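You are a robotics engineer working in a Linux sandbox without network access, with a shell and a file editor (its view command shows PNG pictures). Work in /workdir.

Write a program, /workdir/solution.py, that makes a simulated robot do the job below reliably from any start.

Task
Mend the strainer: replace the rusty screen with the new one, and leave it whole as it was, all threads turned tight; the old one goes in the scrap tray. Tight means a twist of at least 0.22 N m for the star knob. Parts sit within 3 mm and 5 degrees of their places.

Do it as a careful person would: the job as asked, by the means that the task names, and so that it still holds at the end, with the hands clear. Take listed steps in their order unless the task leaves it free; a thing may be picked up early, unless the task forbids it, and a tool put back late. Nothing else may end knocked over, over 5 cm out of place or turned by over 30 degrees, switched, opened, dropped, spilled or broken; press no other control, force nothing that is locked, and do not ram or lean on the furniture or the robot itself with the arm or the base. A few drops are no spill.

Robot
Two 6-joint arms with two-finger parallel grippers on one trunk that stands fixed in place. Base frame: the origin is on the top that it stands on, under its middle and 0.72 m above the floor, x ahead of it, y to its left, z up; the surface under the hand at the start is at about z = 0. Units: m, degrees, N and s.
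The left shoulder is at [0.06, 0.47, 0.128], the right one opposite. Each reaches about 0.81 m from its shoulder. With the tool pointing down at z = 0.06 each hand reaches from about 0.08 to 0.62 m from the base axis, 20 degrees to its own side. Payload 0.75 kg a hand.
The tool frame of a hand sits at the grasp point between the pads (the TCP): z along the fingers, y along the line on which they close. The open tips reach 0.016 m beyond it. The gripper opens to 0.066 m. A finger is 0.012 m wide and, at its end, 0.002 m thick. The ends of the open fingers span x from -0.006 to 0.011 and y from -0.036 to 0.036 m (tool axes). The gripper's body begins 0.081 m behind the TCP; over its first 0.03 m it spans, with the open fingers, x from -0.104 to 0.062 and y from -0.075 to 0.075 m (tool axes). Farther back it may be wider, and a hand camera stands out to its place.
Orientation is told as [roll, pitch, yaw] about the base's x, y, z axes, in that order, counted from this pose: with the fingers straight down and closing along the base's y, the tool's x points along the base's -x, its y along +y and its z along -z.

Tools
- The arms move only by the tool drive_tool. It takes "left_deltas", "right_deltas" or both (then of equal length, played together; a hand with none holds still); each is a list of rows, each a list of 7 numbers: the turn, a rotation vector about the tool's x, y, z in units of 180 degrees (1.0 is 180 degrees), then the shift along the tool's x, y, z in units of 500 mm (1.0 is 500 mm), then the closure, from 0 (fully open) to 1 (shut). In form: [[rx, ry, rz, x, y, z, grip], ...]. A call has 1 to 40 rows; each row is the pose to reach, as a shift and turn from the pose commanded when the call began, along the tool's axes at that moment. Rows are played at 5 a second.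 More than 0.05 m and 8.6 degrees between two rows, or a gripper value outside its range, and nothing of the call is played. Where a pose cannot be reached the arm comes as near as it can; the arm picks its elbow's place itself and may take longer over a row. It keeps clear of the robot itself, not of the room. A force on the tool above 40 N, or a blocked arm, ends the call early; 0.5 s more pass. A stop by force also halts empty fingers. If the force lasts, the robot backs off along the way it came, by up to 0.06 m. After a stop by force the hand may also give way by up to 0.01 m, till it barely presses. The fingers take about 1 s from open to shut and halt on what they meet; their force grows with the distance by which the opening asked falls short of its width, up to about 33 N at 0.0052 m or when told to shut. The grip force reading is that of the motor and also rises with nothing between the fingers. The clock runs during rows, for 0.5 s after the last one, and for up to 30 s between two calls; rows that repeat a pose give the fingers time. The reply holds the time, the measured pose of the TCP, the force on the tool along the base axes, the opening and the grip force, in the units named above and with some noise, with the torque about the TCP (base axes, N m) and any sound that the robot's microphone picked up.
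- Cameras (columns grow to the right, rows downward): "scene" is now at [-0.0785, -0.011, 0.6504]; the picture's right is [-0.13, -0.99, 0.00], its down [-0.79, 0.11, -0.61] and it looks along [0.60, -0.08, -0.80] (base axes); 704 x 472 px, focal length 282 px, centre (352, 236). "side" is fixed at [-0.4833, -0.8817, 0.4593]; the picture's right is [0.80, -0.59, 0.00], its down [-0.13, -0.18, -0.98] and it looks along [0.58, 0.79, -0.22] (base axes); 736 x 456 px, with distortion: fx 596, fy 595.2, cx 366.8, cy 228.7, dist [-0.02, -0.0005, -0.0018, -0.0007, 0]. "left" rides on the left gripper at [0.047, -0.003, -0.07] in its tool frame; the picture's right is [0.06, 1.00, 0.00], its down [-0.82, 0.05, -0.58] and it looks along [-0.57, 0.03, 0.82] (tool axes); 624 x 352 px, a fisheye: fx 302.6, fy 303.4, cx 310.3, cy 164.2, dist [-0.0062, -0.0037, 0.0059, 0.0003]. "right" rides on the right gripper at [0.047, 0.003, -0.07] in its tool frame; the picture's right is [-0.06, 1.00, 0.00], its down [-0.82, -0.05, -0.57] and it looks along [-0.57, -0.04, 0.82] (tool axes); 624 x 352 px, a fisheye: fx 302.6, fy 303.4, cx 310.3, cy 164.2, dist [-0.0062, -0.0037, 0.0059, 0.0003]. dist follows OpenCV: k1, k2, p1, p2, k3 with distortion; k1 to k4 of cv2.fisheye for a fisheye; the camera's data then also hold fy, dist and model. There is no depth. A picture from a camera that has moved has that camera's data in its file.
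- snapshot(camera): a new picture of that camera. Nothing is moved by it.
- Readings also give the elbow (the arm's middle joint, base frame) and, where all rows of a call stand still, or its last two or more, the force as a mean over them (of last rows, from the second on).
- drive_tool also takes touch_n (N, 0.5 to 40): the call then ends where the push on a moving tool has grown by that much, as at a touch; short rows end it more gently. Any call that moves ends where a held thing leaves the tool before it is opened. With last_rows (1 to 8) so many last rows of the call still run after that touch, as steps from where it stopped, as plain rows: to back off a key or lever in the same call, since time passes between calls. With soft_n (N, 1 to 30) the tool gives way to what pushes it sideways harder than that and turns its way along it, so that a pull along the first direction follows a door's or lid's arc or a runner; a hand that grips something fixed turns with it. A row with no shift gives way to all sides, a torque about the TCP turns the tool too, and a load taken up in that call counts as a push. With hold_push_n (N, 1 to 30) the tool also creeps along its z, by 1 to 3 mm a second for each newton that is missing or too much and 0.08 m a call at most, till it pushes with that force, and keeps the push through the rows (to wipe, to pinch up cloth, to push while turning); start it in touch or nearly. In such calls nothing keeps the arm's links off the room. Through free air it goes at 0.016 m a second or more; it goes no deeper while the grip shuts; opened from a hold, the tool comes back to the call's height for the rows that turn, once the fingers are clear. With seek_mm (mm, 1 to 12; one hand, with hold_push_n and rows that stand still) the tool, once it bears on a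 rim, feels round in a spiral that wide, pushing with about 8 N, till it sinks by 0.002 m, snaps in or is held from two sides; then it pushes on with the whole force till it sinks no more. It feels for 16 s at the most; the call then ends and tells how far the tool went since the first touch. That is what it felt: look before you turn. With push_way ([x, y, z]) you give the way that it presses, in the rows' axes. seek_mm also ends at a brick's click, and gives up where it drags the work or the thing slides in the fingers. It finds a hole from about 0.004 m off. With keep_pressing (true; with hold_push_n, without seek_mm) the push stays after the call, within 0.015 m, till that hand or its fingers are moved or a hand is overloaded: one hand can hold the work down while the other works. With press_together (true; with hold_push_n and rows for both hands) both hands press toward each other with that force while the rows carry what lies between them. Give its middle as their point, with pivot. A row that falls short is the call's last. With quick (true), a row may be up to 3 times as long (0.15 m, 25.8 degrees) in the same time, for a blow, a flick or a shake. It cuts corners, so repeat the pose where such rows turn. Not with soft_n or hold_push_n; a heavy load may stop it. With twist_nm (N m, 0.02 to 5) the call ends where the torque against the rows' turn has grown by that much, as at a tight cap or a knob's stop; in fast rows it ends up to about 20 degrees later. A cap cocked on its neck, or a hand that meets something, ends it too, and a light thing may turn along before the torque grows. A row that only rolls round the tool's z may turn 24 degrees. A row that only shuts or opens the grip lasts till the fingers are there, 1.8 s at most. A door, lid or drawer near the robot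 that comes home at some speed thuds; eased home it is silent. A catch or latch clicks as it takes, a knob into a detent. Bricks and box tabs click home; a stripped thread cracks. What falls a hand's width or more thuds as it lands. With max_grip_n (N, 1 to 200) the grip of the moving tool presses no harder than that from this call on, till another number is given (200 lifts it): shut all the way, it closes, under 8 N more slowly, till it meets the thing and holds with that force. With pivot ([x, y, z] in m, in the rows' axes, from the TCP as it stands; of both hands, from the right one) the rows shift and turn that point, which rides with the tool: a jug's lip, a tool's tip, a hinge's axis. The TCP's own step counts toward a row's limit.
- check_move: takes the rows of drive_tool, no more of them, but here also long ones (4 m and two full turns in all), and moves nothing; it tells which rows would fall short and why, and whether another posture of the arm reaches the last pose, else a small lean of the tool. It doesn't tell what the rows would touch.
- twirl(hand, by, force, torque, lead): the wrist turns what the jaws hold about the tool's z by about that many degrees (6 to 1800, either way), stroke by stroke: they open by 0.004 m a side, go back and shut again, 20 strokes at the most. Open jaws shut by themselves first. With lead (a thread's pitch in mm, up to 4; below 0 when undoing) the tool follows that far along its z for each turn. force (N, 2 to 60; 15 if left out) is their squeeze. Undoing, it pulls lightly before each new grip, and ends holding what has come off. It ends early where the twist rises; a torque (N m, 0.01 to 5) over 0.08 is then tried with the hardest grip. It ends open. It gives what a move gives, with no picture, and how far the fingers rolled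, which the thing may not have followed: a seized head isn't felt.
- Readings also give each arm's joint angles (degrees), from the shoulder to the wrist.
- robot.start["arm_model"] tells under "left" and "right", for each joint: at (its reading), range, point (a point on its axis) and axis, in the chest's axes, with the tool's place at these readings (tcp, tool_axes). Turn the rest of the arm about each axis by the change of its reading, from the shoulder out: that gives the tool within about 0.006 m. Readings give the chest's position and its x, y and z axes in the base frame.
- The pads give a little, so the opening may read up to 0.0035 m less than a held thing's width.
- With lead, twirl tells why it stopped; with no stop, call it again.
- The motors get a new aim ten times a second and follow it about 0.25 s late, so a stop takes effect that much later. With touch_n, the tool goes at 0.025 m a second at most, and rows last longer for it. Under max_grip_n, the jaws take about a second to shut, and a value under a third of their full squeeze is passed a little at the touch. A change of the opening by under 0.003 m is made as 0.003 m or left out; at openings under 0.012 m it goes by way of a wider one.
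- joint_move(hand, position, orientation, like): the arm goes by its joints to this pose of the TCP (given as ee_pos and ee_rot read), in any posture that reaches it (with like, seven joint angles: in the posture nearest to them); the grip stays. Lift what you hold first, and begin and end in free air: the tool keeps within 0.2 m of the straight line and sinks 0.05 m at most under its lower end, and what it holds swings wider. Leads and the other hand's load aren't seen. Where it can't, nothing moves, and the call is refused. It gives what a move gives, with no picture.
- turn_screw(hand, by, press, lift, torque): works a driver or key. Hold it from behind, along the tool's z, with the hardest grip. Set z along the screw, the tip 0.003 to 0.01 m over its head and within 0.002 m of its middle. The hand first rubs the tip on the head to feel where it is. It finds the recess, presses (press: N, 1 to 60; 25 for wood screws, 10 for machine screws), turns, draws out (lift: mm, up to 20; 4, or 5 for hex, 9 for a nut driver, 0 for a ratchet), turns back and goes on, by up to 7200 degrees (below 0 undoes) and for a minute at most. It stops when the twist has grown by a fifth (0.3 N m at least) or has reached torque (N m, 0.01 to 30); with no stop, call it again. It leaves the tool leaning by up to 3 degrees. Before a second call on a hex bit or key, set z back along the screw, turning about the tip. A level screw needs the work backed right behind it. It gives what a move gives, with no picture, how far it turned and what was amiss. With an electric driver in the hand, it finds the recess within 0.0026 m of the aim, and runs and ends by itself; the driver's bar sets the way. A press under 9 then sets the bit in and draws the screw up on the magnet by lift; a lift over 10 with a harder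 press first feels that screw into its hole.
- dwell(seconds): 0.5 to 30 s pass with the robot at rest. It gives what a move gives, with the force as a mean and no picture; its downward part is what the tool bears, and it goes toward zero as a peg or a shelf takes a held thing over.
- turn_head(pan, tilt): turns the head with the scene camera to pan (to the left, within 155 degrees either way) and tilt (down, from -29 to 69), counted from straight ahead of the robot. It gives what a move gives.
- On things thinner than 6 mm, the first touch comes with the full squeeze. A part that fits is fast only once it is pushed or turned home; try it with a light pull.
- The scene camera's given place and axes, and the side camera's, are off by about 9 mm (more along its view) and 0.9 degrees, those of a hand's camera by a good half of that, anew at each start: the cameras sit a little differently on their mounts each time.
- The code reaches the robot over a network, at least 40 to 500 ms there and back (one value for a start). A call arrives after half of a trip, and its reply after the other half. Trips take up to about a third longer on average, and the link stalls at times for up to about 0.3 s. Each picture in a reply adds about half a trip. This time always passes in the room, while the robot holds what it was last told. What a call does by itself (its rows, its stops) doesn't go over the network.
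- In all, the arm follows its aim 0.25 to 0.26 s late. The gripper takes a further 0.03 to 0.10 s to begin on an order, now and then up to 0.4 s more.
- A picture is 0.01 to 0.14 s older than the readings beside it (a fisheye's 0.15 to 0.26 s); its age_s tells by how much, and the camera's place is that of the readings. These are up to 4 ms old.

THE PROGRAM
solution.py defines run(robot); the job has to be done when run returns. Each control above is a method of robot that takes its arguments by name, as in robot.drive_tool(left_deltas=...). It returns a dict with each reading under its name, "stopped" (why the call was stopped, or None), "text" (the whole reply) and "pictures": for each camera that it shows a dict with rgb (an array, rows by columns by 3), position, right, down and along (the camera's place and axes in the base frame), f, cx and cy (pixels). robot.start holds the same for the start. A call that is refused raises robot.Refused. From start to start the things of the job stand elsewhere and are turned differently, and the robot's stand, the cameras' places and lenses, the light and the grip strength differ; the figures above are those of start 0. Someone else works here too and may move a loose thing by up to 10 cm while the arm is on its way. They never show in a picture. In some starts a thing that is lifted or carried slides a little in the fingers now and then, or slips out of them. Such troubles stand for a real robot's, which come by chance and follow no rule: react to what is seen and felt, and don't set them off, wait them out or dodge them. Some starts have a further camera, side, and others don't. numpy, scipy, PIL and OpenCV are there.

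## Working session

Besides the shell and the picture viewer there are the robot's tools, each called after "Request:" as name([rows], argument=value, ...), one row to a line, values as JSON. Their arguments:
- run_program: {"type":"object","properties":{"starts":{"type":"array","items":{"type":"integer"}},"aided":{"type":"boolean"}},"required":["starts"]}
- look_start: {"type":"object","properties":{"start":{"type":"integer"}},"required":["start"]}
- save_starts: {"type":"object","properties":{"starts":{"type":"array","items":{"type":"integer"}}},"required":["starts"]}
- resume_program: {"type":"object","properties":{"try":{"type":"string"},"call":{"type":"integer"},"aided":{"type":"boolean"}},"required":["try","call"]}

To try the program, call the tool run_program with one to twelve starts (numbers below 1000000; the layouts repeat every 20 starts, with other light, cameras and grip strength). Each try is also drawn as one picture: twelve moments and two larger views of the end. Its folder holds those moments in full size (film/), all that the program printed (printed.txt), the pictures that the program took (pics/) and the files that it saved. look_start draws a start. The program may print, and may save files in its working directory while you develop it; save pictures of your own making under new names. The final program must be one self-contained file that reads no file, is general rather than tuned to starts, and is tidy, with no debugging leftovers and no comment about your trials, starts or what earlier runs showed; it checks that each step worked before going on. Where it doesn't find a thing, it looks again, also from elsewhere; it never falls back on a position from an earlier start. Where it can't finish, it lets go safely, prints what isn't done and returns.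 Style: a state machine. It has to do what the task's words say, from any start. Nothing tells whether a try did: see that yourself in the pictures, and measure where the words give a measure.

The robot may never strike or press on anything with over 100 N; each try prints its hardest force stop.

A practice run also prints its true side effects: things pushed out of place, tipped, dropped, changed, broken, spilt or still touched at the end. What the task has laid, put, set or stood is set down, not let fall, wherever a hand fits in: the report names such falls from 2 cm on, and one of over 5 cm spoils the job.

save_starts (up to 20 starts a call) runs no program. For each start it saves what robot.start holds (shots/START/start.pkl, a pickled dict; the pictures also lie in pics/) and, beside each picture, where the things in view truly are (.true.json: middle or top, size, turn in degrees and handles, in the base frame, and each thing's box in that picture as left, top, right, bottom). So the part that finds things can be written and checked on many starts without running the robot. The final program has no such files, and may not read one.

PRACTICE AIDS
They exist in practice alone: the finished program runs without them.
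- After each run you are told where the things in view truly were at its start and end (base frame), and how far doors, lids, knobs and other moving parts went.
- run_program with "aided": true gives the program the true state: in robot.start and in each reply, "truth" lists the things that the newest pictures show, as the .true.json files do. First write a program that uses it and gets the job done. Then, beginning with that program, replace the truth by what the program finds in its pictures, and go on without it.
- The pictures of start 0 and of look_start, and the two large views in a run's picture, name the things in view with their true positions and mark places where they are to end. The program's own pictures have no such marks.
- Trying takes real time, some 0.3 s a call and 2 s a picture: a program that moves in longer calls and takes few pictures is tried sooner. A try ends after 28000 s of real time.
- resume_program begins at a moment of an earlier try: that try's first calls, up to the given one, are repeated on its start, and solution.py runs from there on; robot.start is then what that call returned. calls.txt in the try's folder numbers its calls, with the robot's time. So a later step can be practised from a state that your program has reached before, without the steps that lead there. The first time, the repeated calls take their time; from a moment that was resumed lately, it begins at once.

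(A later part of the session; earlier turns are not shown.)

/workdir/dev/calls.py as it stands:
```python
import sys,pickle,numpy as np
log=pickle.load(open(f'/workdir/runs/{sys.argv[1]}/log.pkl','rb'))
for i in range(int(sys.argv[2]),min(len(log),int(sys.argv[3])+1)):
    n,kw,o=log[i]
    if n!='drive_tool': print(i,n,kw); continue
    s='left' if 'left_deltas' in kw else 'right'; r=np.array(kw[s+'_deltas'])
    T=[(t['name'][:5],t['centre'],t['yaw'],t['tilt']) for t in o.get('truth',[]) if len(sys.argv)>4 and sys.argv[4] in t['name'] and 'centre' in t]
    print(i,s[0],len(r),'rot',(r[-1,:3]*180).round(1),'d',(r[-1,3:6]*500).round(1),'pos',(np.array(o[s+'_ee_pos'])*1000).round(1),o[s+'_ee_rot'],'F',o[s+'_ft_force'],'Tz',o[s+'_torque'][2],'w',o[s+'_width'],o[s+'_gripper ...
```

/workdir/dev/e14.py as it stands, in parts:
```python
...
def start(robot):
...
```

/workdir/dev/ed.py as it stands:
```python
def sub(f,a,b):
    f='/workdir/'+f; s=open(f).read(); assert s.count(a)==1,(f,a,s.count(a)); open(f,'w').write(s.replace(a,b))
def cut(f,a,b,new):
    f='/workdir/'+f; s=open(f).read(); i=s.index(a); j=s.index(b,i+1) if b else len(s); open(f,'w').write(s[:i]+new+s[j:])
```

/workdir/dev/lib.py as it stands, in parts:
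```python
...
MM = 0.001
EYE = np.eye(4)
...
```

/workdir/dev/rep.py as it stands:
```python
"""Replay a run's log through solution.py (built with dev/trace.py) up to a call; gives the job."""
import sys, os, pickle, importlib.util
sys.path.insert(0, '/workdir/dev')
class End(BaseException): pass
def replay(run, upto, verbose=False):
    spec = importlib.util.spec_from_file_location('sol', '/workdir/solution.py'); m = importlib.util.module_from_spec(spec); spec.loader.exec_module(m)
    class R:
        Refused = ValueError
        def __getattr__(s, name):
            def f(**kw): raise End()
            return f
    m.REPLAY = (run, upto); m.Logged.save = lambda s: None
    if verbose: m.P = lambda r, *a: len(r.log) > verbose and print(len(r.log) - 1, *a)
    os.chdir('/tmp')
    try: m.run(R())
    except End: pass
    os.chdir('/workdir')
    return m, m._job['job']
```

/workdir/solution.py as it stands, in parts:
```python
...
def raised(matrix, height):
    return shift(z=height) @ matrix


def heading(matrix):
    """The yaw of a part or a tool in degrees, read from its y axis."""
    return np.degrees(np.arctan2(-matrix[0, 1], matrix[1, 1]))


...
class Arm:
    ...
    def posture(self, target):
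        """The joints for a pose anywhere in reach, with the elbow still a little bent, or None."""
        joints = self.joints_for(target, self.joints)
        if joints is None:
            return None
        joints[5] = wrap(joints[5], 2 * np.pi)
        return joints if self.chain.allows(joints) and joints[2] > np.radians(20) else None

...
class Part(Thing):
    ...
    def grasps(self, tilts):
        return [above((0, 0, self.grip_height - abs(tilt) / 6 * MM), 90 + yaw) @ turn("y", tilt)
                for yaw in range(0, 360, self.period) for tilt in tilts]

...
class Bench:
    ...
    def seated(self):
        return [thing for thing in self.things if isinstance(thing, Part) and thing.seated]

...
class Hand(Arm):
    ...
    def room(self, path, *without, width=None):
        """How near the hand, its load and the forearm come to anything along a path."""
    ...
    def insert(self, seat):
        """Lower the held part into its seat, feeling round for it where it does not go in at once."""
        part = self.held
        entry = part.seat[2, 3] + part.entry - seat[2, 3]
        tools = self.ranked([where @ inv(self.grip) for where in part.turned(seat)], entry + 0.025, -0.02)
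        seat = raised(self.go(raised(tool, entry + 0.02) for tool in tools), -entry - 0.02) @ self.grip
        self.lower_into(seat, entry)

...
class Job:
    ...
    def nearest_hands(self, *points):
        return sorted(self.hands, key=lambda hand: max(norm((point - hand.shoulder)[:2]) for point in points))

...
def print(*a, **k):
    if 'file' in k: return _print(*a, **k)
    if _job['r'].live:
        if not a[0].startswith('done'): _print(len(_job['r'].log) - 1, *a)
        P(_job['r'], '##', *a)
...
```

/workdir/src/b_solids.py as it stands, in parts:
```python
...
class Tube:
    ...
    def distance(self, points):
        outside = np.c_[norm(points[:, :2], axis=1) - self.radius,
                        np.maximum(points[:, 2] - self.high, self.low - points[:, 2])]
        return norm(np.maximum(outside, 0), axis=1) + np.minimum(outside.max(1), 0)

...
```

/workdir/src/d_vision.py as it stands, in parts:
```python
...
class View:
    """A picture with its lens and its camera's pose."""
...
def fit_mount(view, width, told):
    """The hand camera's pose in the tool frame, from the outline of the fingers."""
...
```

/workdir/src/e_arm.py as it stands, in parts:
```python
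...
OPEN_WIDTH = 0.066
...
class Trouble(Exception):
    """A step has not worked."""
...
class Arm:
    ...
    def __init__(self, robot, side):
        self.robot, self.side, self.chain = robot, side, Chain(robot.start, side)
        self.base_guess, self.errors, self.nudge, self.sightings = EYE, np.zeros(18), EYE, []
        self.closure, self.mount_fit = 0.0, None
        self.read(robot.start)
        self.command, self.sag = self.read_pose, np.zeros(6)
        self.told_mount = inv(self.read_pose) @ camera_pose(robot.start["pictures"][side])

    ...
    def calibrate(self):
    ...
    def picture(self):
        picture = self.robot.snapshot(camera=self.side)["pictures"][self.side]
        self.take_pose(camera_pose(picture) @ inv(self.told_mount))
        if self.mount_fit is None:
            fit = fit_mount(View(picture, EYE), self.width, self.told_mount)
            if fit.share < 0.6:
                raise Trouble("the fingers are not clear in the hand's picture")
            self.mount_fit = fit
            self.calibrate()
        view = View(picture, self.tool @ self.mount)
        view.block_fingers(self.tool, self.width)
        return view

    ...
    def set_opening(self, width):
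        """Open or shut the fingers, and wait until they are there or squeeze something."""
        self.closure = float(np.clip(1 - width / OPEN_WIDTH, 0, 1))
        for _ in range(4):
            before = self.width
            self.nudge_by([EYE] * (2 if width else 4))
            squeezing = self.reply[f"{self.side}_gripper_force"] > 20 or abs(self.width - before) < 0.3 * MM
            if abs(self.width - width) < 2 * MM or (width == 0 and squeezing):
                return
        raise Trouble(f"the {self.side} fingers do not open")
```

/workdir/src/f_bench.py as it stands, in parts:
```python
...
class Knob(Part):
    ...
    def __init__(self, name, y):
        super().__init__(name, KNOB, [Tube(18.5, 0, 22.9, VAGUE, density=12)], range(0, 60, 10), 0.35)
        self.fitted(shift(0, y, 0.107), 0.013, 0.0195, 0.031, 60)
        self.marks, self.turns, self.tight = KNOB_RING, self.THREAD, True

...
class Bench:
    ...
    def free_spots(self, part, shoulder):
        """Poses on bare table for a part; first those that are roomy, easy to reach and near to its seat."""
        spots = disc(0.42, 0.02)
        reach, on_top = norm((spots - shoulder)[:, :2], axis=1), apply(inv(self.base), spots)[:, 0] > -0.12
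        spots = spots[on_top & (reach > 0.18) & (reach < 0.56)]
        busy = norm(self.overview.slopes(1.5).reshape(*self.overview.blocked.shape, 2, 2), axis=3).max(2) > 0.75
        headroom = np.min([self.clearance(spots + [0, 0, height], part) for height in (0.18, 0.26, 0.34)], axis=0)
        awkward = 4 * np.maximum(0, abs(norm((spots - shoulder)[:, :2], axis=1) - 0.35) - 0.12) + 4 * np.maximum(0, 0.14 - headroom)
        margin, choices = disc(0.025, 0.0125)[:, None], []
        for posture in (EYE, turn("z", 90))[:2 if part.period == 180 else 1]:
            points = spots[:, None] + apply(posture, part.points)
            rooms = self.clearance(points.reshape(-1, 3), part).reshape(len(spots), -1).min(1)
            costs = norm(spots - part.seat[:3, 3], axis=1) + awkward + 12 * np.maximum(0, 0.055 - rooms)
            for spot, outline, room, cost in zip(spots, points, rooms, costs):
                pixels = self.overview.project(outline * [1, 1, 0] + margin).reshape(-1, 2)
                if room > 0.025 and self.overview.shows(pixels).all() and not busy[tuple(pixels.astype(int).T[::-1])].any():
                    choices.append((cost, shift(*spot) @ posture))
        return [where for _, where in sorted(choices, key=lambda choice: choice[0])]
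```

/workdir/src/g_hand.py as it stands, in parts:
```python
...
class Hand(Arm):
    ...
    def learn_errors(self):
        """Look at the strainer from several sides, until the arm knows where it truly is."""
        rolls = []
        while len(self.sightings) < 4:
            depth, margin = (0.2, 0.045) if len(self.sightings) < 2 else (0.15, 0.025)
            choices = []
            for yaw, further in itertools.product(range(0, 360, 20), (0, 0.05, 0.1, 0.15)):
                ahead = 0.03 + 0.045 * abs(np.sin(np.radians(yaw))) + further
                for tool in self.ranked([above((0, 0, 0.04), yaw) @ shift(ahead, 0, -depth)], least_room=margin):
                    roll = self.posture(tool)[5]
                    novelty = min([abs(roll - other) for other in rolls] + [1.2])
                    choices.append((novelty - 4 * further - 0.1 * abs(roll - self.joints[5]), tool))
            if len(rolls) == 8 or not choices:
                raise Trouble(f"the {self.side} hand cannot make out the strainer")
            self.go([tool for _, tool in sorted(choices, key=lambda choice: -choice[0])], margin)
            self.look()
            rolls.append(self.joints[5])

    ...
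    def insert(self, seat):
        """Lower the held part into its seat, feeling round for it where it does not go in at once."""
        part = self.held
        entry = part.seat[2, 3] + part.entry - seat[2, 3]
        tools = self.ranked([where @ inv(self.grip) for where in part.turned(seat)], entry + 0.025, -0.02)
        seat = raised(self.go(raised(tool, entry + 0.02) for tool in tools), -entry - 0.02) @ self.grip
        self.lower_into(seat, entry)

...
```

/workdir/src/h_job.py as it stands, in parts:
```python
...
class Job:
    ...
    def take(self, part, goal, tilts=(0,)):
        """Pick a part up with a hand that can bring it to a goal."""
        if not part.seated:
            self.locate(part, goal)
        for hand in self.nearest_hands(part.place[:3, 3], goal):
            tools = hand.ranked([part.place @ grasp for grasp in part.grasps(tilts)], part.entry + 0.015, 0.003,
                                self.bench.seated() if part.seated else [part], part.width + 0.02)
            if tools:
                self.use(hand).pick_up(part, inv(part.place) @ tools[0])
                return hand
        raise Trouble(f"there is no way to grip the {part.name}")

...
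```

```bash
cd /workdir && sed -n '/done: lift off the cover/,/^23[0-9]/p' runs/019_start0/trace.txt | cut -c1-170; python3 dev/calls.py 019_start0 222 230 rusty | cut -c1-280; echo; python3 dev/calls.py 019_start0 88 92 knob | cut -c1-280; echo; python3 dev/calls.py 019_start10 199 205 | cut -c1-200; echo; grep -B6 "^164" runs/019_start5/trace.txt | cut -c1-200;  python3 dev/calls.py 019_start5 161 167 knob | cut -c1-330
```

```text
179 t403 ## done: lift off the cover
180 t410 left go [  3.6 263.  330. ] h0.3 l180.0 off [-3.9  2.2  3.7] w 0.0655
181 t415 right go [-34.5 -59.7 240. ] h60.0 l180.0 off [-2.8  1.4 -9.5] w 0.066
182 t415 sight True (183, 0.91) nudge [ 0.1 -0.   0. ]
183 t420 right go [  59.5 -103.   240. ] h120.0 l180.0 off [-0.4  0.3 -4.8] w 0.066
184 t420 sight True (168, 0.88) nudge [ 0.4  0.  -0.3]
185 t424 right go [ 12.9 -73.2 190. ] h100.0 l180.0 off [-0.3  0.5 -2.3] w 0.066
186 t424 sight True (189, 0.89) nudge [ 0.2 -0.1  0.1]
187 t429 right go [-89.6 -32.6 190. ] h20.0 l180.0 off [ 1.3  1.1 -4.7] w 0.066
188 t429 sight True (144, 0.91) nudge [ 0.1 -0.   0.1]
190 t434 right go [  44.4 -229.3  242. ] h-0.0 l180.0 off [-1.5 -0.1  4.3] w 0.066
191 t434 sight True (108, 0.93) nudge [ 0.3  0.1 -0.1]
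191 t434 confirm scrap tray [  92.1 -225.    -0.6] h-0.0 l0.0 0.88 (41, 0.66) [[90, -225, 15, -90.0, 0]]
192 t440 right go [   7.9 -457.   330. ] h0.3 l180.0 off [-3.6 -2.6  4.2] w 0.066
194 t447 left go [  0.   0. 113.] h-30.0 l180.0 off [-0.8 -1.  -4.2] w 0.0547
195 t447 sight True (82, 0.82) nudge [ 0.1 -0.3 -0.4]
198 t454 settle 2 [-0.2  0.7 -0.1]
199 t457 sink [ 0.6 -0.5  1.1] F [1.4, -1.2, 3.5]
201 t461 lift rusty screen grip [-0.1 -0.6 65.8] h-29.8 l179.7 w 0.0341
201 t461 ## trouble: the left hand finds no free way
203 t468 left go [-299.6  100.    80.8] h-74.8 l179.7 off [-0.5 -0.3 -0.7] w 0.0341
207 t480 left go [  3.6 263.  330. ] h0.3 l180.0 off [-4.5  0.5  5.2] w 0.054
209 t485 right go [  48.8 -250.   241.4] h30.0 l180.0 off [-0.1  0.7 -0.3] w 0.066
210 t485 sight True (167, 0.94) nudge [ 0.2  0.3 -0.3]
210 t485 confirm scrap tray [  90.3 -224.7   -1.4] h-0.4 l0.1 0.82 (43, 0.78) [[90, -225, 15, -90.0, 0]]
211 t489 right go [   7.9 -457.   330. ] h0.3 l180.0 off [-1.5 -2.9  2. ] w 0.066
213 t496 left go [-298.5  148.2  153.7] h-90.0 l180.0 off [-0.1 -0.2 -1.4] w 0.066
214 t496 sight False (5, 0.83) nudge [0. 0. 0.]
214 t496 confirm rusty screen [-297.    97.5   -0.2] h-45.1 l0.2 0.88 (43, 0.88) [[-298, 98, 34, -134.0, 0]]
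216 t501 left go [-296.9   97.7   96.8] h-90.1 l179.8 off [ 2.1  0.2 -4.4] w 0.054
217 t501 sight False (0, 0.0) nudge [0. 0. 0.]
217 t501 confirm rusty screen [-297.1   98.4   -0. ] h-45.1 l0.5 0.89 (48, 0.98) [[-298, 98, 34, -134.0, 0]]
219 t506 settle 1 [ 0.3 -0.1 -0.6]
220 t508 sink [ 0.8  0.3 -0.7] F [-1.6, -0.8, 3.8]
223 t512 lift rusty screen grip [-0.8 -0.6 64.7] h-45.0 l179.5 w 0.0343
223 t512 ## trouble: the left hand finds no free way
225 t516 left go [-300.   100.5   79.7] h-90.0 l179.5 off [-0.1 -1.3 -1.9] w 0.0343
229 t528 left go [  3.6 263.  330. ] h0.3 l180.0 off [-5.5  0.8  5.3] w 0.0545
231 t533 right go [  47.1 -249.7  240.5] h30.0 l180.0 off [-0.2  1.6 -2.3] w 0.066
222 snapshot {'camera': 'left'}
223 l 6 rot [ 1.1 -1.6 -0.1] d [ -2.4   1.1 -33.3] pos [-87.9 202.4  85.6] [1.4, 0.7, -92.8] F [0.0, 0.0, -6.5] Tz -0.02 w 0.0343 32.7  ('rusty', [-0.096, 0.199, 0.054], -134.0, 1)
224 l 4 rot [-0.   0.1  0.1] d [  0.9   0.2 -20.4] pos [-86.8 203.5 107.1] [1.4, 0.7, -92.7] F [0.1, 0.0, -7.1] Tz -0.06 w 0.0343 32.8  ('rusty', [-0.095, 0.2, 0.076], -134.0, 1)
225 l 6 rot [-1.8  2.4 -0.1] d [ 2.8 -4.1 40.8] pos [-92.3 201.3  78.5] [2.4, 1.7, -92.7] F [-0.1, -2.1, 4.4] Tz -0.02 w 0.0343 32.6  ('rusty', [-0.1, 0.199, 0.047], -134.0, 1)
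226 l 6 rot [ 0.3 -0.2 -0.1] d [ 0.4 -0.8 17.1] pos [-92.6 202.4  65. ] [2.1, 1.3, -92.2] F [-1.3, 0.2, 15.4] Tz -0.02 w 0.0343 32.7  ('rusty', [-0.101, 0.2, 0.034], -134.0, 1)
227 l 2 rot [0. 0. 0.] d [0. 0. 0.] pos [-92.4 203.1  62. ] [2.1, 1.5, -92.2] F [-1.2, -0.7, 3.5] Tz 0.01 w 0.0545 0.1  ('rusty', [-0.106, 0.2, 0.033], -133.0, 10)
228 l 7 rot [ 1.6 -2.4 -0.4] d [ -0.9   1.  -60.9] pos [-92.3 203.6 109.4] [1.6, 0.8, -92.2] F [0.4, 0.1, -6.6] Tz 0.01 w 0.0545 0.0  ('rusty', [-0.246, 0.2, -0.676], -106.0, 73)
229 l 27 rot [ -0.6  -0.1 -90. ] d [ 174.9  286.  -219.3] pos [200.8 367.6 336.4] [-0.6, -0.3, -2.1] F [3.7, -3.0, 5.0] Tz 0.02 w 0.0545 0.0  ('rusty', [-0.376, 0.2, -0.702], -90.0, 90)
230 r 2 rot [ 0.  0. -0.] d [0. 0. 0.] pos [ 212. -363.  333.] [-2.5, -3.7, 2.4] F [1.0, 1.4, 0.3] Tz -0.02 w 0.066 0.0  ('rusty', [-0.376, 0.2, -0.702], -90.0, 90)

88 l 14 rot [  0.  -0. -60.] d [0. 0. 0.] pos [227.9 165.  123.8] [-3.3, 1.6, 152.7] F [21.9, -2.1, -3.7] Tz 0.96 w 0.0494 0.0  ('star ', [0.2, 0.156, 0.119], -154.0, 0) ('star ', [0.041, 0.155, 0.012], 91.0, 0)
89 l 2 rot [-1.4  1.9  0.2] d [ -0.2   2.1 -17.2] pos [204.2 157.6 130.4] [-1.3, -0.3, 147.4] F [2.3, -2.6, -2.9] Tz 0.03 w 0.0499 0.1  ('star ', [0.2, 0.156, 0.119], -167.0, 0) ('star ', [0.041, 0.155, 0.012], 91.0, 0)
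90 l 2 rot [ 1.8 -2.6 -0.2] d [-1.8 -4.1 17.6] pos [204.5 158.9 126.4] [-1.8, -1.1, 147.3] F [-0.1, -1.1, 2.5] Tz 0.03 w 0.0499 0.0  ('star ', [0.2, 0.156, 0.119], -167.0, 0) ('star ', [0.041, 0.155, 0.012], 91.0, 0)
91 l 4 rot [ 0.  0. -0.] d [-0.  0. -0.] pos [204.2 159.8 125.2] [-2.0, -1.4, 147.3] F [0.4, 0.9, 3.6] Tz -0.05 w 0.0346 33.6  ('star ', [0.2, 0.156, 0.119], -167.0, 0) ('star ', [0.041, 0.155, 0.012], 91.0, 0)
92 l 2 rot [ 0.  0. -0.] d [-0.  0. -0.] pos [204.2 159.9 125. ] [-2.1, -1.5, 147.3] F [-0.9, 0.5, 1.7] Tz 0.01 w 0.0497 0.0  ('star ', [0.2, 0.156, 0.119], -167.0, 0) ('star ', [0.041, 0.155, 0.012], 91.0, 0)

199 l 8 rot [ 0.1  0.1 -0.1] d [ 0.4  1.2 14.2] pos [194.8  42.  122.6] [-0.9, -1.9, -15.9] F [1.2, -2.5, 2.5] Tz 0.0 w 0.0339 33.1 
200 l 7 rot [0.  0.1 0. ] d [-0.2  0.8 12. ] pos [195.2  42.8 111.2] [-0.9, -1.9, -15.9] F [0.3, -1.5, 3.6] Tz 0.03 w 0.0339 33.5 
201 l 18 rot [0.  0.  0.1] d [ 1.2  1.  33.8] pos [195.4  42.6  80.5] [-1.1, -1.9, -15.9] F [0.1, -1.2, 14.3] Tz 0.03 w 0.0339 33.0 
202 l 2 rot [0. 0. 0.] d [ 0. -0.  0.] pos [196.   42.4  77.9] [-1.2, -1.9, -15.9] F [0.5, -5.3, 10.7] Tz 0.02 w 0.0513 0.1 
203 l 2 rot [0. 0. 0.] d [ 0. -0.  0.] pos [196.   42.3  77.9] [-1.2, -1.9, -15.9] F [0.4, -5.7, 11.3] Tz 0.01 w 0.0513 0.1 
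204 l 2 rot [0. 0. 0.] d [ 0. -0.  0.] pos [196.   42.3  77.9] [-1.2, -1.9, -15.9] F [0.9, -4.5, 10.4] Tz 0.0 w 0.0513 0.0 
205 l 2 rot [0. 0. 0.] d [ 0. -0.  0.] pos [196.   42.3  77.8] [-1.3, -1.9, -15.9] F [0.4, -5.0, 10.9] Tz 0.04 w 0.0513 0.0 

104 t225 sight True (74, 0.93) nudge [0.4 0.1 1.1]
105 t227 settle 0 [ 0.3  0.6 -1.3]
106 t229 sink [-0.  -0.3 -0.2] F [0.5, -1.3, 4.0]
154 t329 tug True [ -0.8  56.1 135.3] h29.5 l179.5
162 t343 tug False [ -0.8  57.8 144.5] h29.7 l179.9
163 t344 lift left star knob grip [ 0.2 -2.  19.5] h90.4 l179.9 w 0.0314
164 t347 ## trouble: the left arm was stopped: stopped in row 8 (left hand): the held thing left the tool; the commanded pose is now the measured one
161 l 4 rot [0.7 0.2 0.4] d [  0.5  -1.7 -10.2] pos [150.8 108.6 141.6] [0.6, -0.7, 31.0] F [0.8, -1.0, -6.0] Tz 0.01 w 0.0314 27.9  ('star ', [0.149, 0.107, 0.133], 148.0, 0) ('star ', [0.051, -0.169, 0.012], 149.0, 0)
162 l 1 rot [-0. -0.  0.] d [-0. -0. -3.] pos [150.8 108.4 143.7] [0.6, -0.7, 31.0] F [-0.1, -0.5, -5.6] Tz -0.01 w 0.0314 28.0  ('star ', [0.149, 0.107, 0.135], 148.0, 0) ('star ', [0.051, -0.169, 0.012], 149.0, 0)
163 l 3 rot [-0.1  0.  -0.2] d [ 0.2  1.  -7. ] pos [150.5 109.2 150.8] [0.5, -0.7, 31.0] F [-0.4, -1.2, -6.2] Tz 0.02 w 0.0314 27.9  ('star ', [0.149, 0.108, 0.142], 148.0, 0) ('star ', [0.051, -0.169, 0.012], 149.0, 0)
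164 l 17 rot [-2.5 -0.6 29.3] d [100.  140.3 131.9] pos [  4.6 164.4 171. ] [0.1, -0.8, 4.1] F [0.2, -0.6, -0.8] Tz -0.01 w 0.0 19.0 stopped in row 8 (left hand): the held thing left the tool; the comman ('star ', [-0.386, -0.088, -0.69], 163.0, 31) ('star ', [0.051, -0.169, 0.012], 149.0, 0)
165 l 2 rot [0. 0. 0.] d [-0.  0.  0.] pos [  4.5 164.4 170.9] [0.1, -0.7, 4.2] F [-0.4, -1.1, 0.7] Tz 0.01 w 0.0492 0.1  ('star ', [-0.518, -0.349, -0.708], 23.0, 180) ('star ', [0.051, -0.169, 0.012], 149.0, 0)
166 l 2 rot [-0.9  0.8 -0.2] d [ 1.6 -1.1  1.7] pos [  3.2 164.9 170.2] [0.5, 0.1, 4.2] F [0.6, 7.7, -3.4] Tz 0.02 w 0.0492 0.1  ('star ', [-0.518, -0.349, -0.708], 23.0, 180) ('star ', [0.051, -0.169, 0.012], 149.0, 0)
167 l 23 rot [ 1.2 -0.5  3.1] d [-208.8  184.7 -161.6] pos [198.  360.9 331. ] [-0.7, 0.2, 1.3] F [-1.2, -0.1, -4.0] Tz 0.02 w 0.0492 0.1  ('star ', [-0.518, -0.349, -0.708], 23.0, 180) ('star ', [0.051, -0.169, 0.012], 149.0, 0)
```

```bash
cd /workdir && cp solution.py /tmp/sol_new.py && cp runs/019_start0/solution.py solution.py && cat > dev/t33.py <<'E'
import sys; sys.path.insert(0,'/workdir/dev')
import rep, numpy as np
m,job=rep.replay('019_start0',191)
b=job.bench; h=job.hands[1]; p=b.old_screen
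print([x.side for x in job.nearest_hands(p.place[:3,3],b.tray.place[:3,3])], h.shoulder)
for tilt in (0,12,-12,24,-24):
    for g in p.grasps([tilt])[::2]:
        t=p.place@g; q=h.posture(t); q2=h.posture(m.raised(t,.055))
        if q is not None: print(tilt,round(m.heading(t)),np.degrees(q).round(),None if q2 is None else (np.degrees(q2[2]).round(),round(h.room([q,q2],*b.seated(),width=.054)*1e3,1)))
E
python3 dev/t33.py; cp /tmp/sol_new.py solution.py
```

```text
calls 192 clock 434.6 real 21 cpu 23
['right', 'left'] [-0.14 -0.57  0.08]
12 180 [  82.   57.   27.  -17.   93. -103.] None
12 -150 [  81.   48.   44.  -14.   80. -132.] (np.float64(30.0), np.float64(1.5))
12 -120 [  79.   44.   51.   -9.   73. -164.] (np.float64(41.0), np.float64(1.5))
12 -90 [ 77.  44.  52.  -2.  72. 162.] (np.float64(41.0), np.float64(1.5))
12 -60 [ 75.  48.  45.   4.  78. 130.] (np.float64(32.0), np.float64(1.5))
12 -30 [ 74.  56.  30.   7.  91. 101.] None
-12 90 [ 77.  44.  51.  -2.  72. -17.] (np.float64(41.0), np.float64(0.1))
-12 120 [ 75.  48.  45.   4.  79. -50.] (np.float64(32.0), np.float64(0.1))
-12 150 [ 74.  56.  30.   7.  91. -79.] None
-12 0 [ 82.  57.  27. -17.  93.  77.] None
-12 30 [ 81.  48.  44. -14.  80.  48.] (np.float64(30.0), np.float64(0.1))
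-12 60 [79. 44. 51. -9. 73. 16.] (np.float64(40.0), np.float64(0.1))
24 180 [ 86.  54.  36. -29.  87. -98.] None
24 -150 [  84.   42.   59.  -26.   65. -123.] (np.float64(51.0), np.float64(0.0))
24 -120 [  81.   36.   70.  -15.   52. -159.] (np.float64(63.0), np.float64(-1.0))
24 -90 [ 76.  36.  70.   3.  51. 158.] (np.float64(63.0), np.float64(0.2))
24 -60 [ 72.  41.  61.  15.  63. 122.] (np.float64(53.0), np.float64(-1.0))
24 -30 [70. 52. 40. 19. 84. 95.] (np.float64(24.0), np.float64(0.0))
-24 90 [ 76.  36.  70.   3.  51. -22.] (np.float64(63.0), np.float64(-2.7))
-24 120 [ 72.  41.  61.  15.  63. -58.] (np.float64(53.0), np.float64(-2.7))
-24 150 [ 70.  52.  40.  19.  84. -85.] (np.float64(24.0), np.float64(-2.7))
-24 0 [ 86.  54.  36. -29.  87.  82.] None
-24 30 [ 84.  42.  59. -26.  65.  57.] (np.float64(51.0), np.float64(-2.7))
-24 60 [ 81.  36.  70. -15.  52.  21.] (np.float64(63.0), np.float64(-2.7))
```

```bash
cd /workdir
python3 - <<'E'
import sys; sys.path.insert(0,'dev')
from ed import *
cut('src/e_arm.py','        if self.mount_fit is None:','        view = View(picture, self.tool @ self.mount)','''        if len(self.finger_pictures) < 5 and abs(self.width - OPEN_WIDTH) < MM:
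            self.finger_pictures.append(picture["rgb"].max(2))
            brightest = np.dstack([np.max(self.finger_pictures, axis=0)] * 3)
            self.mount_fit = fit_mount(View({**picture, "rgb": brightest}, EYE), self.width, self.told_mount)
            self.calibrate()
''')
sub('src/e_arm.py','self.closure, self.mount_fit = 0.0, None','self.closure, self.mount_fit = 0.0, None\n        self.finger_pictures = [robot.start["pictures"][side]["rgb"].max(2)]')
sub('src/e_arm.py','''            if abs(self.width - width) < 2 * MM or (width == 0 and squeezing):
                return
        raise Trouble(f"the {self.side} fingers do not open")''','''            if abs(self.width - width) < 2 * MM or (width == 0 and squeezing):
                return
        if abs(self.width - width) > 8 * MM:
            raise Trouble(f"the {self.side} fingers do not open")''')
sub('src/g_hand.py','''        while len(self.sightings) < 4:
''','''        while len(self.sightings) < 4:
            if self.closure:
                self.set_opening(OPEN_WIDTH)
''')
sub('src/b_solids.py','''        outside = np.c_[norm(points[:, :2], axis=1) - self.radius,
''','''        across = norm(points[:, :2], axis=1)
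        outside = np.c_[np.maximum(across - self.radius, self.bore - across if self.bore else -np.inf),
''')
sub('src/f_bench.py','0.013, 0.0195, 0.031, 60','0.013, 0.0235, 0.031, 60')
sub('src/f_bench.py','[:, 0] > -0.12','[:, 0] > 0.02')
sub('src/f_bench.py','''        margin, choices =''','''        awkward += 1.5 * np.maximum(0, 0.06 - spots[:, 0])
        margin, choices =''')
sub('src/h_job.py','part.entry + 0.015, 0.003,','part.entry + 0.015, 0.001,')
sub('src/g_hand.py','entry + 0.025, -0.02)','entry + 0.025, -0.002,\n                            self.bench.seated(), part.width + 0.02)')
E
./mk.sh dev/trace.py; grep -h "twist" runs/019_start1[034]/trace.txt | grep -A22 "stopped" | awk '{printf "%s@%s%s ", $4,$6,($0~/stopped/?"*":"")} END{print ""}'
```

```text
-0.26@33.3* 0.24@33.1 0.3@30.9 0.27@28.5 0.35@26.2 0.4@23.8 0.45@21.4 0.49@19.3 0.48@16.7 0.6@14.9 0.03@151.6 0.09@151.8 0.03@151.5 0.04@151.5 -0.02@151.7 -0.24@178.9* 0.18@178.1 0.25@176.0 0.28@173.5 0.27@171.0 0.26@168.5 0.31@166.2 0.31@164.0 0.3@161.2 0.39@159.1 0.4@156.7 0.39@154.3 0.45@151.8 0.5@149.3 0.07@150.8 0.0@151.3 0.04@151.3 0.05@151.4 0.03@151.4 0.04@150.2 -0.17@33.7* 0.12@32.8 0.17@30.4 0.18@28.1 0.26@25.8 0.36@23.8 0.33@21.0 0.44@19.3 0.42@16.6 0.48@14.2 0.55@12.1 0.05@147.6 0.07@147.4 0.06@146.9 0.08@147.5 0.06@147.6 -0.23@170.8* 0.19@169.8 0.2@167.5 0.26@165.2 0.34@162.7 0.34@160.3 0.32@158.0 0.35@156.0 0.4@153.4 0.41@150.9 0.43@148.5 0.44@146.1 0.47@143.6 0.52@141.4 0.08@147.4 0.05@147.5 0.06@147.4 0.03@147.6 0.08@147.4 0.04@146.6 -0.25@23.5* 0.23@23.4 0.25@21.2 0.36@19.0 0.39@16.5 0.46@14.2 0.48@11.9 0.44@9.6 0.65@7.4 0.03@-61.9 0.05@-62.2 0.01@-61.5 0.01@-61.7 0.02@-61.8 0.05@-61.9 -0.2@170.9* 0.19@170.1 0.2@167.8 0.22@165.2 0.21@162.8 0.22@160.2 0.21@158.0 0.29@155.4 0.31@153.1 0.36@150.9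 0.41@148.4 0.41@145.9 0.43@143.5 0.47@141.2 
```

Request:
run_program(starts=[0,2,4,5,6,7,9,15,16,17,18,19], aided=true)

```text
start 0: the program ran to its end; ended at 1045 s after 476 calls; force stops 0; side effects: none; picture: runs/020_start0/film.png
truly, at the start (base frame, m): new screen middle [0.294, 0.133, 0.034], turned -38.0 degrees; strainer cover middle [0.2, 0.1, 0.075], turned -90.0 degrees; clamp bar middle [0.2, 0.1, 0.1], turned -90.0 degrees; star knob middle [0.2, 0.156, 0.118], turned -90.0 degrees; star knob middle [0.2, 0.044, 0.118], turned -90.0 degrees; scrap tray top [0.29, -0.125, 0.004], turned -90.0 degrees; scrap tray middle [0.29, -0.125, 0.015], turned -90.0 degrees; leaflet middle [0.475, 0.19, 0.133], turned -89.0 degrees; burner cap middle [0.16, -0.26, 0.009], turned -102.0 degrees
truly, at the end (base frame, m): new screen middle [0.201, 0.1, 0.05], turned -53.0 degrees; strainer cover middle [0.2, 0.1, 0.075], turned -90.0 degrees; clamp bar middle [0.2, 0.099, 0.1], turned -91.0 degrees; star knob middle [0.2, 0.156, 0.118], turned -34.0 degrees; star knob middle [0.2, 0.044, 0.119], turned -151.0 degrees; rusty screen middle [0.291, -0.122, 0.038], turned -106.0 degrees; scrap tray top [0.29, -0.125, 0.004], turned -90.0 degrees; burner cap middle [0.16, -0.26, 0.009], turned -102.0 degrees; leaflet middle [0.475, 0.19, 0.133], turned -89.0 degrees; scrap tray middle [0.29, -0.125, 0.015], turned -90.0 degrees
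calls 477 clock 1045.4 real 1017 cpu 32

start 2: the program ran to its end; ended at 957 s after 432 calls; force stops 0; side effects: none; picture: runs/020_start2/film.png
truly, at the start (base frame, m): new screen middle [0.237, 0.174, 0.034], turned 94.0 degrees; strainer cover middle [0.1, 0.1, 0.075], turned -90.0 degrees; clamp bar middle [0.1, 0.1, 0.1], turned -90.0 degrees; star knob middle [0.1, 0.156, 0.118], turned -90.0 degrees; star knob middle [0.1, 0.044, 0.118], turned -90.0 degrees; scrap tray top [0.19, -0.125, 0.004], turned -90.0 degrees; leaflet middle [0.415, 0.122, 0.133], turned -78.0 degrees; burner cap middle [0.06, -0.26, 0.009], turned -102.0 degrees
truly, at the end (base frame, m): new screen middle [0.1, 0.101, 0.05], turned 64.0 degrees; strainer cover middle [0.101, 0.1, 0.075], turned -106.0 degrees; clamp bar middle [0.099, 0.099, 0.1], turned -91.0 degrees; star knob middle [0.1, 0.156, 0.118], turned 9.0 degrees; star knob middle [0.1, 0.044, 0.119], turned -108.0 degrees; rusty screen middle [0.192, -0.122, 0.038], turned -105.0 degrees; scrap tray top [0.19, -0.125, 0.004], turned -90.0 degrees; burner cap middle [0.06, -0.26, 0.009], turned -102.0 degrees; scrap tray middle [0.19, -0.125, 0.015], turned -90.0 degrees; leaflet middle [0.415, 0.122, 0.133], turned -78.0 degrees
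calls 433 clock 956.5 real 942 cpu 36

start 4: the program ran to its end; ended at 946 s after 458 calls; force stops 0; side effects: none; picture: runs/020_start4/film.png
truly, at the start (base frame, m): new screen middle [0.176, 0.016, 0.034], turned -131.0 degrees; strainer cover middle [0.1, 0.1, 0.075], turned -90.0 degrees; clamp bar middle [0.1, 0.1, 0.1], turned -90.0 degrees; star knob middle [0.1, 0.156, 0.118], turned -90.0 degrees; star knob middle [0.1, 0.044, 0.118], turned -90.0 degrees; scrap tray top [0.19, -0.125, 0.004], turned -90.0 degrees; leaflet middle [0.381, 0.197, 0.133], turned -94.0 degrees; burner cap middle [0.06, -0.26, 0.009], turned -102.0 degrees
truly, at the end (base frame, m): new screen middle [0.1, 0.1, 0.05], turned -146.0 degrees; strainer cover middle [0.1, 0.1, 0.075], turned -86.0 degrees; clamp bar middle [0.099, 0.099, 0.1], turned -90.0 degrees; star knob middle [0.1, 0.156, 0.118], turned -49.0 degrees; star knob middle [0.1, 0.044, 0.119], turned 127.0 degrees; rusty screen middle [0.193, -0.123, 0.038], turned -120.0 degrees; scrap tray top [0.19, -0.125, 0.004], turned -90.0 degrees; leaflet middle [0.381, 0.197, 0.133], turned -94.0 degrees; burner cap middle [0.06, -0.26, 0.009], turned -102.0 degrees; scrap tray middle [0.19, -0.125, 0.015], turned -90.0 degrees
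calls 459 clock 945.5 real 950 cpu 32

start 5: the program ran to its end; ended at 954 s after 423 calls; force stops 0; side effects: none; picture: runs/020_start5/film.png
truly, at the start (base frame, m): new screen middle [0.13, 0.221, 0.034], turned 79.0 degrees; strainer cover middle [0.15, 0.05, 0.075], turned -90.0 degrees; clamp bar middle [0.15, 0.05, 0.1], turned -90.0 degrees; star knob middle [0.15, 0.106, 0.118], turned -90.0 degrees; star knob middle [0.15, -0.006, 0.118], turned -90.0 degrees; scrap tray top [0.24, -0.175, 0.004], turned -90.0 degrees; leaflet middle [0.428, 0.103, 0.133], turned -93.0 degrees; burner cap middle [0.11, -0.31, 0.009], turned -102.0 degrees; scrap tray middle [0.24, -0.175, 0.015], turned -90.0 degrees
truly, at the end (base frame, m): new screen middle [0.149, 0.051, 0.05], turned 64.0 degrees; strainer cover middle [0.151, 0.05, 0.075], turned -98.0 degrees; clamp bar middle [0.149, 0.049, 0.1], turned -91.0 degrees; star knob middle [0.15, 0.106, 0.118], turned -47.0 degrees; star knob middle [0.15, -0.006, 0.119], turned 55.0 degrees; rusty screen middle [0.242, -0.172, 0.038], turned -105.0 degrees; scrap tray top [0.24, -0.175, 0.004], turned -90.0 degrees; burner cap middle [0.11, -0.31, 0.009], turned -102.0 degrees; scrap tray middle [0.24, -0.175, 0.015], turned -90.0 degrees; leaflet middle [0.428, 0.103, 0.133], turned -93.0 degrees
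calls 424 clock 953.9 real 955 cpu 35

start 6: the program ran to its end; ended at 404 s after 208 calls; force stops 0; side effects: st cover is still touched; picture: runs/020_start6/film.png
truly, at the start (base frame, m): new screen middle [0.165, 0.168, 0.034], turned 9.0 degrees; strainer cover middle [0.1, 0.05, 0.075], turned -90.0 degrees; clamp bar middle [0.1, 0.05, 0.1], turned -90.0 degrees; star knob middle [0.1, 0.106, 0.118], turned -90.0 degrees; star knob middle [0.1, -0.006, 0.118], turned -90.0 degrees; scrap tray top [0.19, -0.175, 0.004], turned -90.0 degrees; leaflet middle [0.331, 0.158, 0.133], turned -83.0 degrees; burner cap middle [0.06, -0.31, 0.009], turned -102.0 degrees; scrap tray middle [0.19, -0.175, 0.015], turned -90.0 degrees
truly, at the end (base frame, m): new screen middle [0.165, 0.168, 0.034], turned 9.0 degrees; strainer cover middle [0.096, 0.053, 0.178], turned -90.0 degrees; clamp bar middle [0.022, 0.229, 0.007], turned -90.0 degrees; star knob middle [0.123, 0.246, 0.012], turned 89.0 degrees; star knob middle [0.34, -0.207, 0.012], turned 104.0 degrees; rusty screen middle [0.1, 0.05, 0.05], turned -90.0 degrees; scrap tray top [0.19, -0.175, 0.004], turned -90.0 degrees; leaflet middle [0.331, 0.158, 0.133], turned -83.0 degrees; scrap tray middle [0.19, -0.175, 0.015], turned -90.0 degrees; burner cap middle [0.06, -0.31, 0.009], turned -102.0 degrees
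200 trouble: the left hand finds no free way
201 trouble: the left hand finds no free way
202 trouble: the left hand finds no free way
203 trouble: the left hand finds no free way
204 trouble: the left hand finds no free way
205 trouble: the left hand finds no free way
206 trouble: the left hand finds no free way
207 trouble: the left hand finds no free way
207 not done: lift off the cover; scrap the rusty screen; put in the new screen; put on the cover; put on the clamp bar; screw on the left star knob; screw on the right star knob; take the hands away
208 trouble: the left hand finds no free way
calls 209 clock 404.1 real 447 cpu 25

start 7: the program ran to its end; ended at 638 s after 246 calls; force stops 0; side effects: none; picture: runs/020_start7/film.png
truly, at the start (base frame, m): new screen middle [0.081, 0.118, 0.034], turned -120.0 degrees; strainer cover middle [0.2, 0.1, 0.075], turned -90.0 degrees; clamp bar middle [0.2, 0.1, 0.1], turned -90.0 degrees; star knob middle [0.2, 0.156, 0.118], turned -90.0 degrees; star knob middle [0.2, 0.044, 0.118], turned -90.0 degrees; scrap tray top [0.29, -0.125, 0.004], turned -90.0 degrees; burner cap middle [0.16, -0.26, 0.009], turned -102.0 degrees; leaflet middle [0.496, 0.088, 0.133], turned -84.0 degrees
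truly, at the end (base frame, m): 
123 trouble: the left arm was stopped: stopped in row 8 (left hand): the held thing left the tool; the commanded pose is now the measured one
159 trouble: the left star knob cannot be made out
173 trouble: the left star knob cannot be made out
187 trouble: the left star knob cannot be made out
201 trouble: the left star knob cannot be made out
215 trouble: the left star knob cannot be made out
229 trouble: the left star knob cannot be made out
243 trouble: the left star knob cannot be made out
243 not done: unscrew the left star knob; lift off the clamp bar; lift off the cover; scrap the rusty screen; put in the new screen; put on the cover; put on the clamp bar; screw on the left star knob; screw on the right star knob; take the hands away
calls 247 clock 638.0 real 662 cpu 110

start 9: the program ran to its end; ended at 931 s after 402 calls; force stops 0; side effects: none; picture: runs/020_start9/film.png
truly, at the start (base frame, m): new screen middle [0.114, 0.105, 0.034], turned -67.0 degrees; strainer cover middle [0.2, 0.1, 0.075], turned -90.0 degrees; clamp bar middle [0.2, 0.1, 0.1], turned -90.0 degrees; star knob middle [0.2, 0.156, 0.118], turned -90.0 degrees; star knob middle [0.2, 0.044, 0.118], turned -90.0 degrees; scrap tray top [0.29, -0.125, 0.004], turned -90.0 degrees; scrap tray middle [0.29, -0.125, 0.015], turned -90.0 degrees; leaflet middle [0.506, 0.099, 0.133], turned -97.0 degrees; burner cap middle [0.16, -0.26, 0.009], turned -102.0 degrees
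truly, at the end (base frame, m): new screen middle [0.2, 0.1, 0.05], turned -53.0 degrees; strainer cover middle [0.2, 0.1, 0.075], turned -91.0 degrees; clamp bar middle [0.199, 0.099, 0.1], turned -91.0 degrees; star knob middle [0.2, 0.156, 0.118], turned -102.0 degrees; star knob middle [0.2, 0.044, 0.119], turned -37.0 degrees; rusty screen middle [0.292, -0.124, 0.038], turned -105.0 degrees; scrap tray top [0.29, -0.125, 0.004], turned -90.0 degrees; burner cap middle [0.16, -0.26, 0.009], turned -102.0 degrees; scrap tray middle [0.29, -0.125, 0.015], turned -90.0 degrees
calls 403 clock 931.3 real 916 cpu 32

start 15: the program ran to its end; ended at 894 s after 407 calls; force stops 0; side effects: none; picture: runs/020_start15/film.png
truly, at the start (base frame, m): new screen middle [0.189, 0.239, 0.034], turned 109.0 degrees; strainer cover middle [0.2, 0.05, 0.075], turned -90.0 degrees; clamp bar middle [0.2, 0.05, 0.1], turned -90.0 degrees; star knob middle [0.2, 0.106, 0.118], turned -90.0 degrees; star knob middle [0.2, -0.006, 0.118], turned -90.0 degrees; scrap tray top [0.29, -0.175, 0.004], turned -90.0 degrees; leaflet middle [0.518, -0.025, 0.133], turned -78.0 degrees; burner cap middle [0.16, -0.31, 0.009], turned -102.0 degrees; scrap tray middle [0.29, -0.175, 0.015], turned -90.0 degrees
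truly, at the end (base frame, m): new screen middle [0.201, 0.05, 0.05], turned 94.0 degrees; strainer cover middle [0.2, 0.05, 0.075], turned -91.0 degrees; clamp bar middle [0.2, 0.049, 0.1], turned -91.0 degrees; star knob middle [0.2, 0.106, 0.118], turned -101.0 degrees; star knob middle [0.2, -0.006, 0.119], turned 56.0 degrees; rusty screen middle [0.293, -0.173, 0.038], turned -120.0 degrees; scrap tray top [0.29, -0.175, 0.004], turned -90.0 degrees; burner cap middle [0.16, -0.31, 0.009], turned -102.0 degrees; scrap tray middle [0.29, -0.175, 0.015], turned -90.0 degrees
calls 408 clock 893.5 real 879 cpu 30

start 16: the program ran to its end; ended at 944 s after 407 calls; force stops 0; side effects: none; picture: runs/020_start16/film.png
truly, at the start (base frame, m): new screen middle [0.302, 0.259, 0.034], turned 169.0 degrees; strainer cover middle [0.2, 0.0, 0.075], turned -90.0 degrees; clamp bar middle [0.2, 0.0, 0.1], turned -90.0 degrees; star knob middle [0.2, 0.056, 0.118], turned -90.0 degrees; star knob middle [0.2, -0.056, 0.118], turned -90.0 degrees; scrap tray top [0.29, -0.225, 0.004], turned -90.0 degrees; leaflet middle [0.481, 0.106, 0.133], turned -85.0 degrees; scrap tray middle [0.29, -0.225, 0.015], turned -90.0 degrees; burner cap middle [0.16, -0.36, 0.009], turned -102.0 degrees
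truly, at the end (base frame, m): new screen middle [0.2, 0.001, 0.05], turned 139.0 degrees; strainer cover middle [0.2, 0.001, 0.075], turned -121.0 degrees; clamp bar middle [0.199, 0.0, 0.1], turned -91.0 degrees; star knob middle [0.2, 0.056, 0.118], turned -105.0 degrees; star knob middle [0.2, -0.056, 0.119], turned 44.0 degrees; rusty screen middle [0.292, -0.224, 0.038], turned -120.0 degrees; scrap tray top [0.29, -0.225, 0.004], turned -90.0 degrees; burner cap middle [0.16, -0.36, 0.009], turned -102.0 degrees; scrap tray middle [0.29, -0.225, 0.015], turned -90.0 degrees
calls 408 clock 944.2 real 931 cpu 32

start 17: the program ran to its end; ended at 966 s after 401 calls; force stops 0; side effects: none; picture: runs/020_start17/film.png
truly, at the start (base frame, m): new screen middle [0.222, 0.165, 0.034], turned -12.0 degrees; strainer cover middle [0.15, 0.05, 0.075], turned -90.0 degrees; clamp bar middle [0.15, 0.05, 0.1], turned -90.0 degrees; star knob middle [0.15, 0.106, 0.118], turned -90.0 degrees; star knob middle [0.15, -0.006, 0.118], turned -90.0 degrees; scrap tray top [0.24, -0.175, 0.004], turned -90.0 degrees; leaflet middle [0.464, -0.013, 0.133], turned -99.0 degrees; scrap tray middle [0.24, -0.175, 0.015], turned -90.0 degrees; burner cap middle [0.11, -0.31, 0.009], turned -102.0 degrees
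truly, at the end (base frame, m): new screen middle [0.151, 0.05, 0.05], turned -27.0 degrees; strainer cover middle [0.151, 0.05, 0.075], turned -90.0 degrees; clamp bar middle [0.15, 0.049, 0.1], turned -91.0 degrees; star knob middle [0.15, 0.106, 0.118], turned -103.0 degrees; star knob middle [0.15, -0.006, 0.119], turned -1.0 degrees; rusty screen middle [0.24, -0.173, 0.038], turned -106.0 degrees; scrap tray top [0.24, -0.175, 0.004], turned -90.0 degrees; burner cap middle [0.11, -0.31, 0.009], turned -102.0 degrees; scrap tray middle [0.24, -0.175, 0.015], turned -90.0 degrees
calls 402 clock 966.2 real 920 cpu 34

start 18: the program ran to its end; ended at 1111 s after 434 calls; force stops 0; side effects: none; picture: runs/020_start18/film.png
truly, at the start (base frame, m): new screen middle [0.085, 0.121, 0.034], turned 16.0 degrees; strainer cover middle [0.2, 0.1, 0.075], turned -90.0 degrees; clamp bar middle [0.2, 0.1, 0.1], turned -90.0 degrees; star knob middle [0.2, 0.156, 0.118], turned -90.0 degrees; star knob middle [0.2, 0.044, 0.118], turned -90.0 degrees; scrap tray top [0.29, -0.125, 0.004], turned -90.0 degrees; leaflet middle [0.45, 0.233, 0.133], turned -91.0 degrees; burner cap middle [0.16, -0.26, 0.009], turned -102.0 degrees
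truly, at the end (base frame, m): new screen middle [0.2, 0.1, 0.05], turned 31.0 degrees; strainer cover middle [0.2, 0.1, 0.075], turned -131.0 degrees; clamp bar middle [0.2, 0.099, 0.1], turned 89.0 degrees; star knob middle [0.2, 0.156, 0.118], turned -36.0 degrees; star knob middle [0.2, 0.044, 0.119], turned -102.0 degrees; rusty screen middle [0.293, -0.127, 0.038], turned -105.0 degrees; scrap tray top [0.29, -0.125, 0.004], turned -90.0 degrees; burner cap middle [0.16, -0.26, 0.009], turned -102.0 degrees; leaflet middle [0.45, 0.233, 0.133], turned -91.0 degrees; scrap tray middle [0.29, -0.125, 0.015], turned -90.0 degrees
calls 435 clock 1110.6 real 1054 cpu 35

start 19: the program ran to its end; ended at 921 s after 412 calls; force stops 0; side effects: none; picture: runs/020_start19/film.png
truly, at the start (base frame, m): new screen middle [0.06, 0.099, 0.034], turned 175.0 degrees; strainer cover middle [0.2, 0.1, 0.075], turned -90.0 degrees; clamp bar middle [0.2, 0.1, 0.1], turned -90.0 degrees; star knob middle [0.2, 0.156, 0.118], turned -90.0 degrees; star knob middle [0.2, 0.044, 0.118], turned -90.0 degrees; scrap tray top [0.29, -0.125, 0.004], turned -90.0 degrees; leaflet middle [0.501, 0.062, 0.133], turned -86.0 degrees; burner cap middle [0.16, -0.26, 0.009], turned -102.0 degrees
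truly, at the end (base frame, m): new screen middle [0.2, 0.1, 0.05], turned -169.0 degrees; strainer cover middle [0.201, 0.101, 0.075], turned -90.0 degrees; clamp bar middle [0.2, 0.099, 0.1], turned 89.0 degrees; star knob middle [0.2, 0.156, 0.118], turned -96.0 degrees; star knob middle [0.2, 0.044, 0.119], turned -95.0 degrees; rusty screen middle [0.292, -0.125, 0.038], turned -106.0 degrees; scrap tray top [0.29, -0.125, 0.004], turned -90.0 degrees; burner cap middle [0.16, -0.26, 0.009], turned -102.0 degrees; scrap tray middle [0.29, -0.125, 0.015], turned -90.0 degrees
calls 413 clock 921.2 real 881 cpu 30
```

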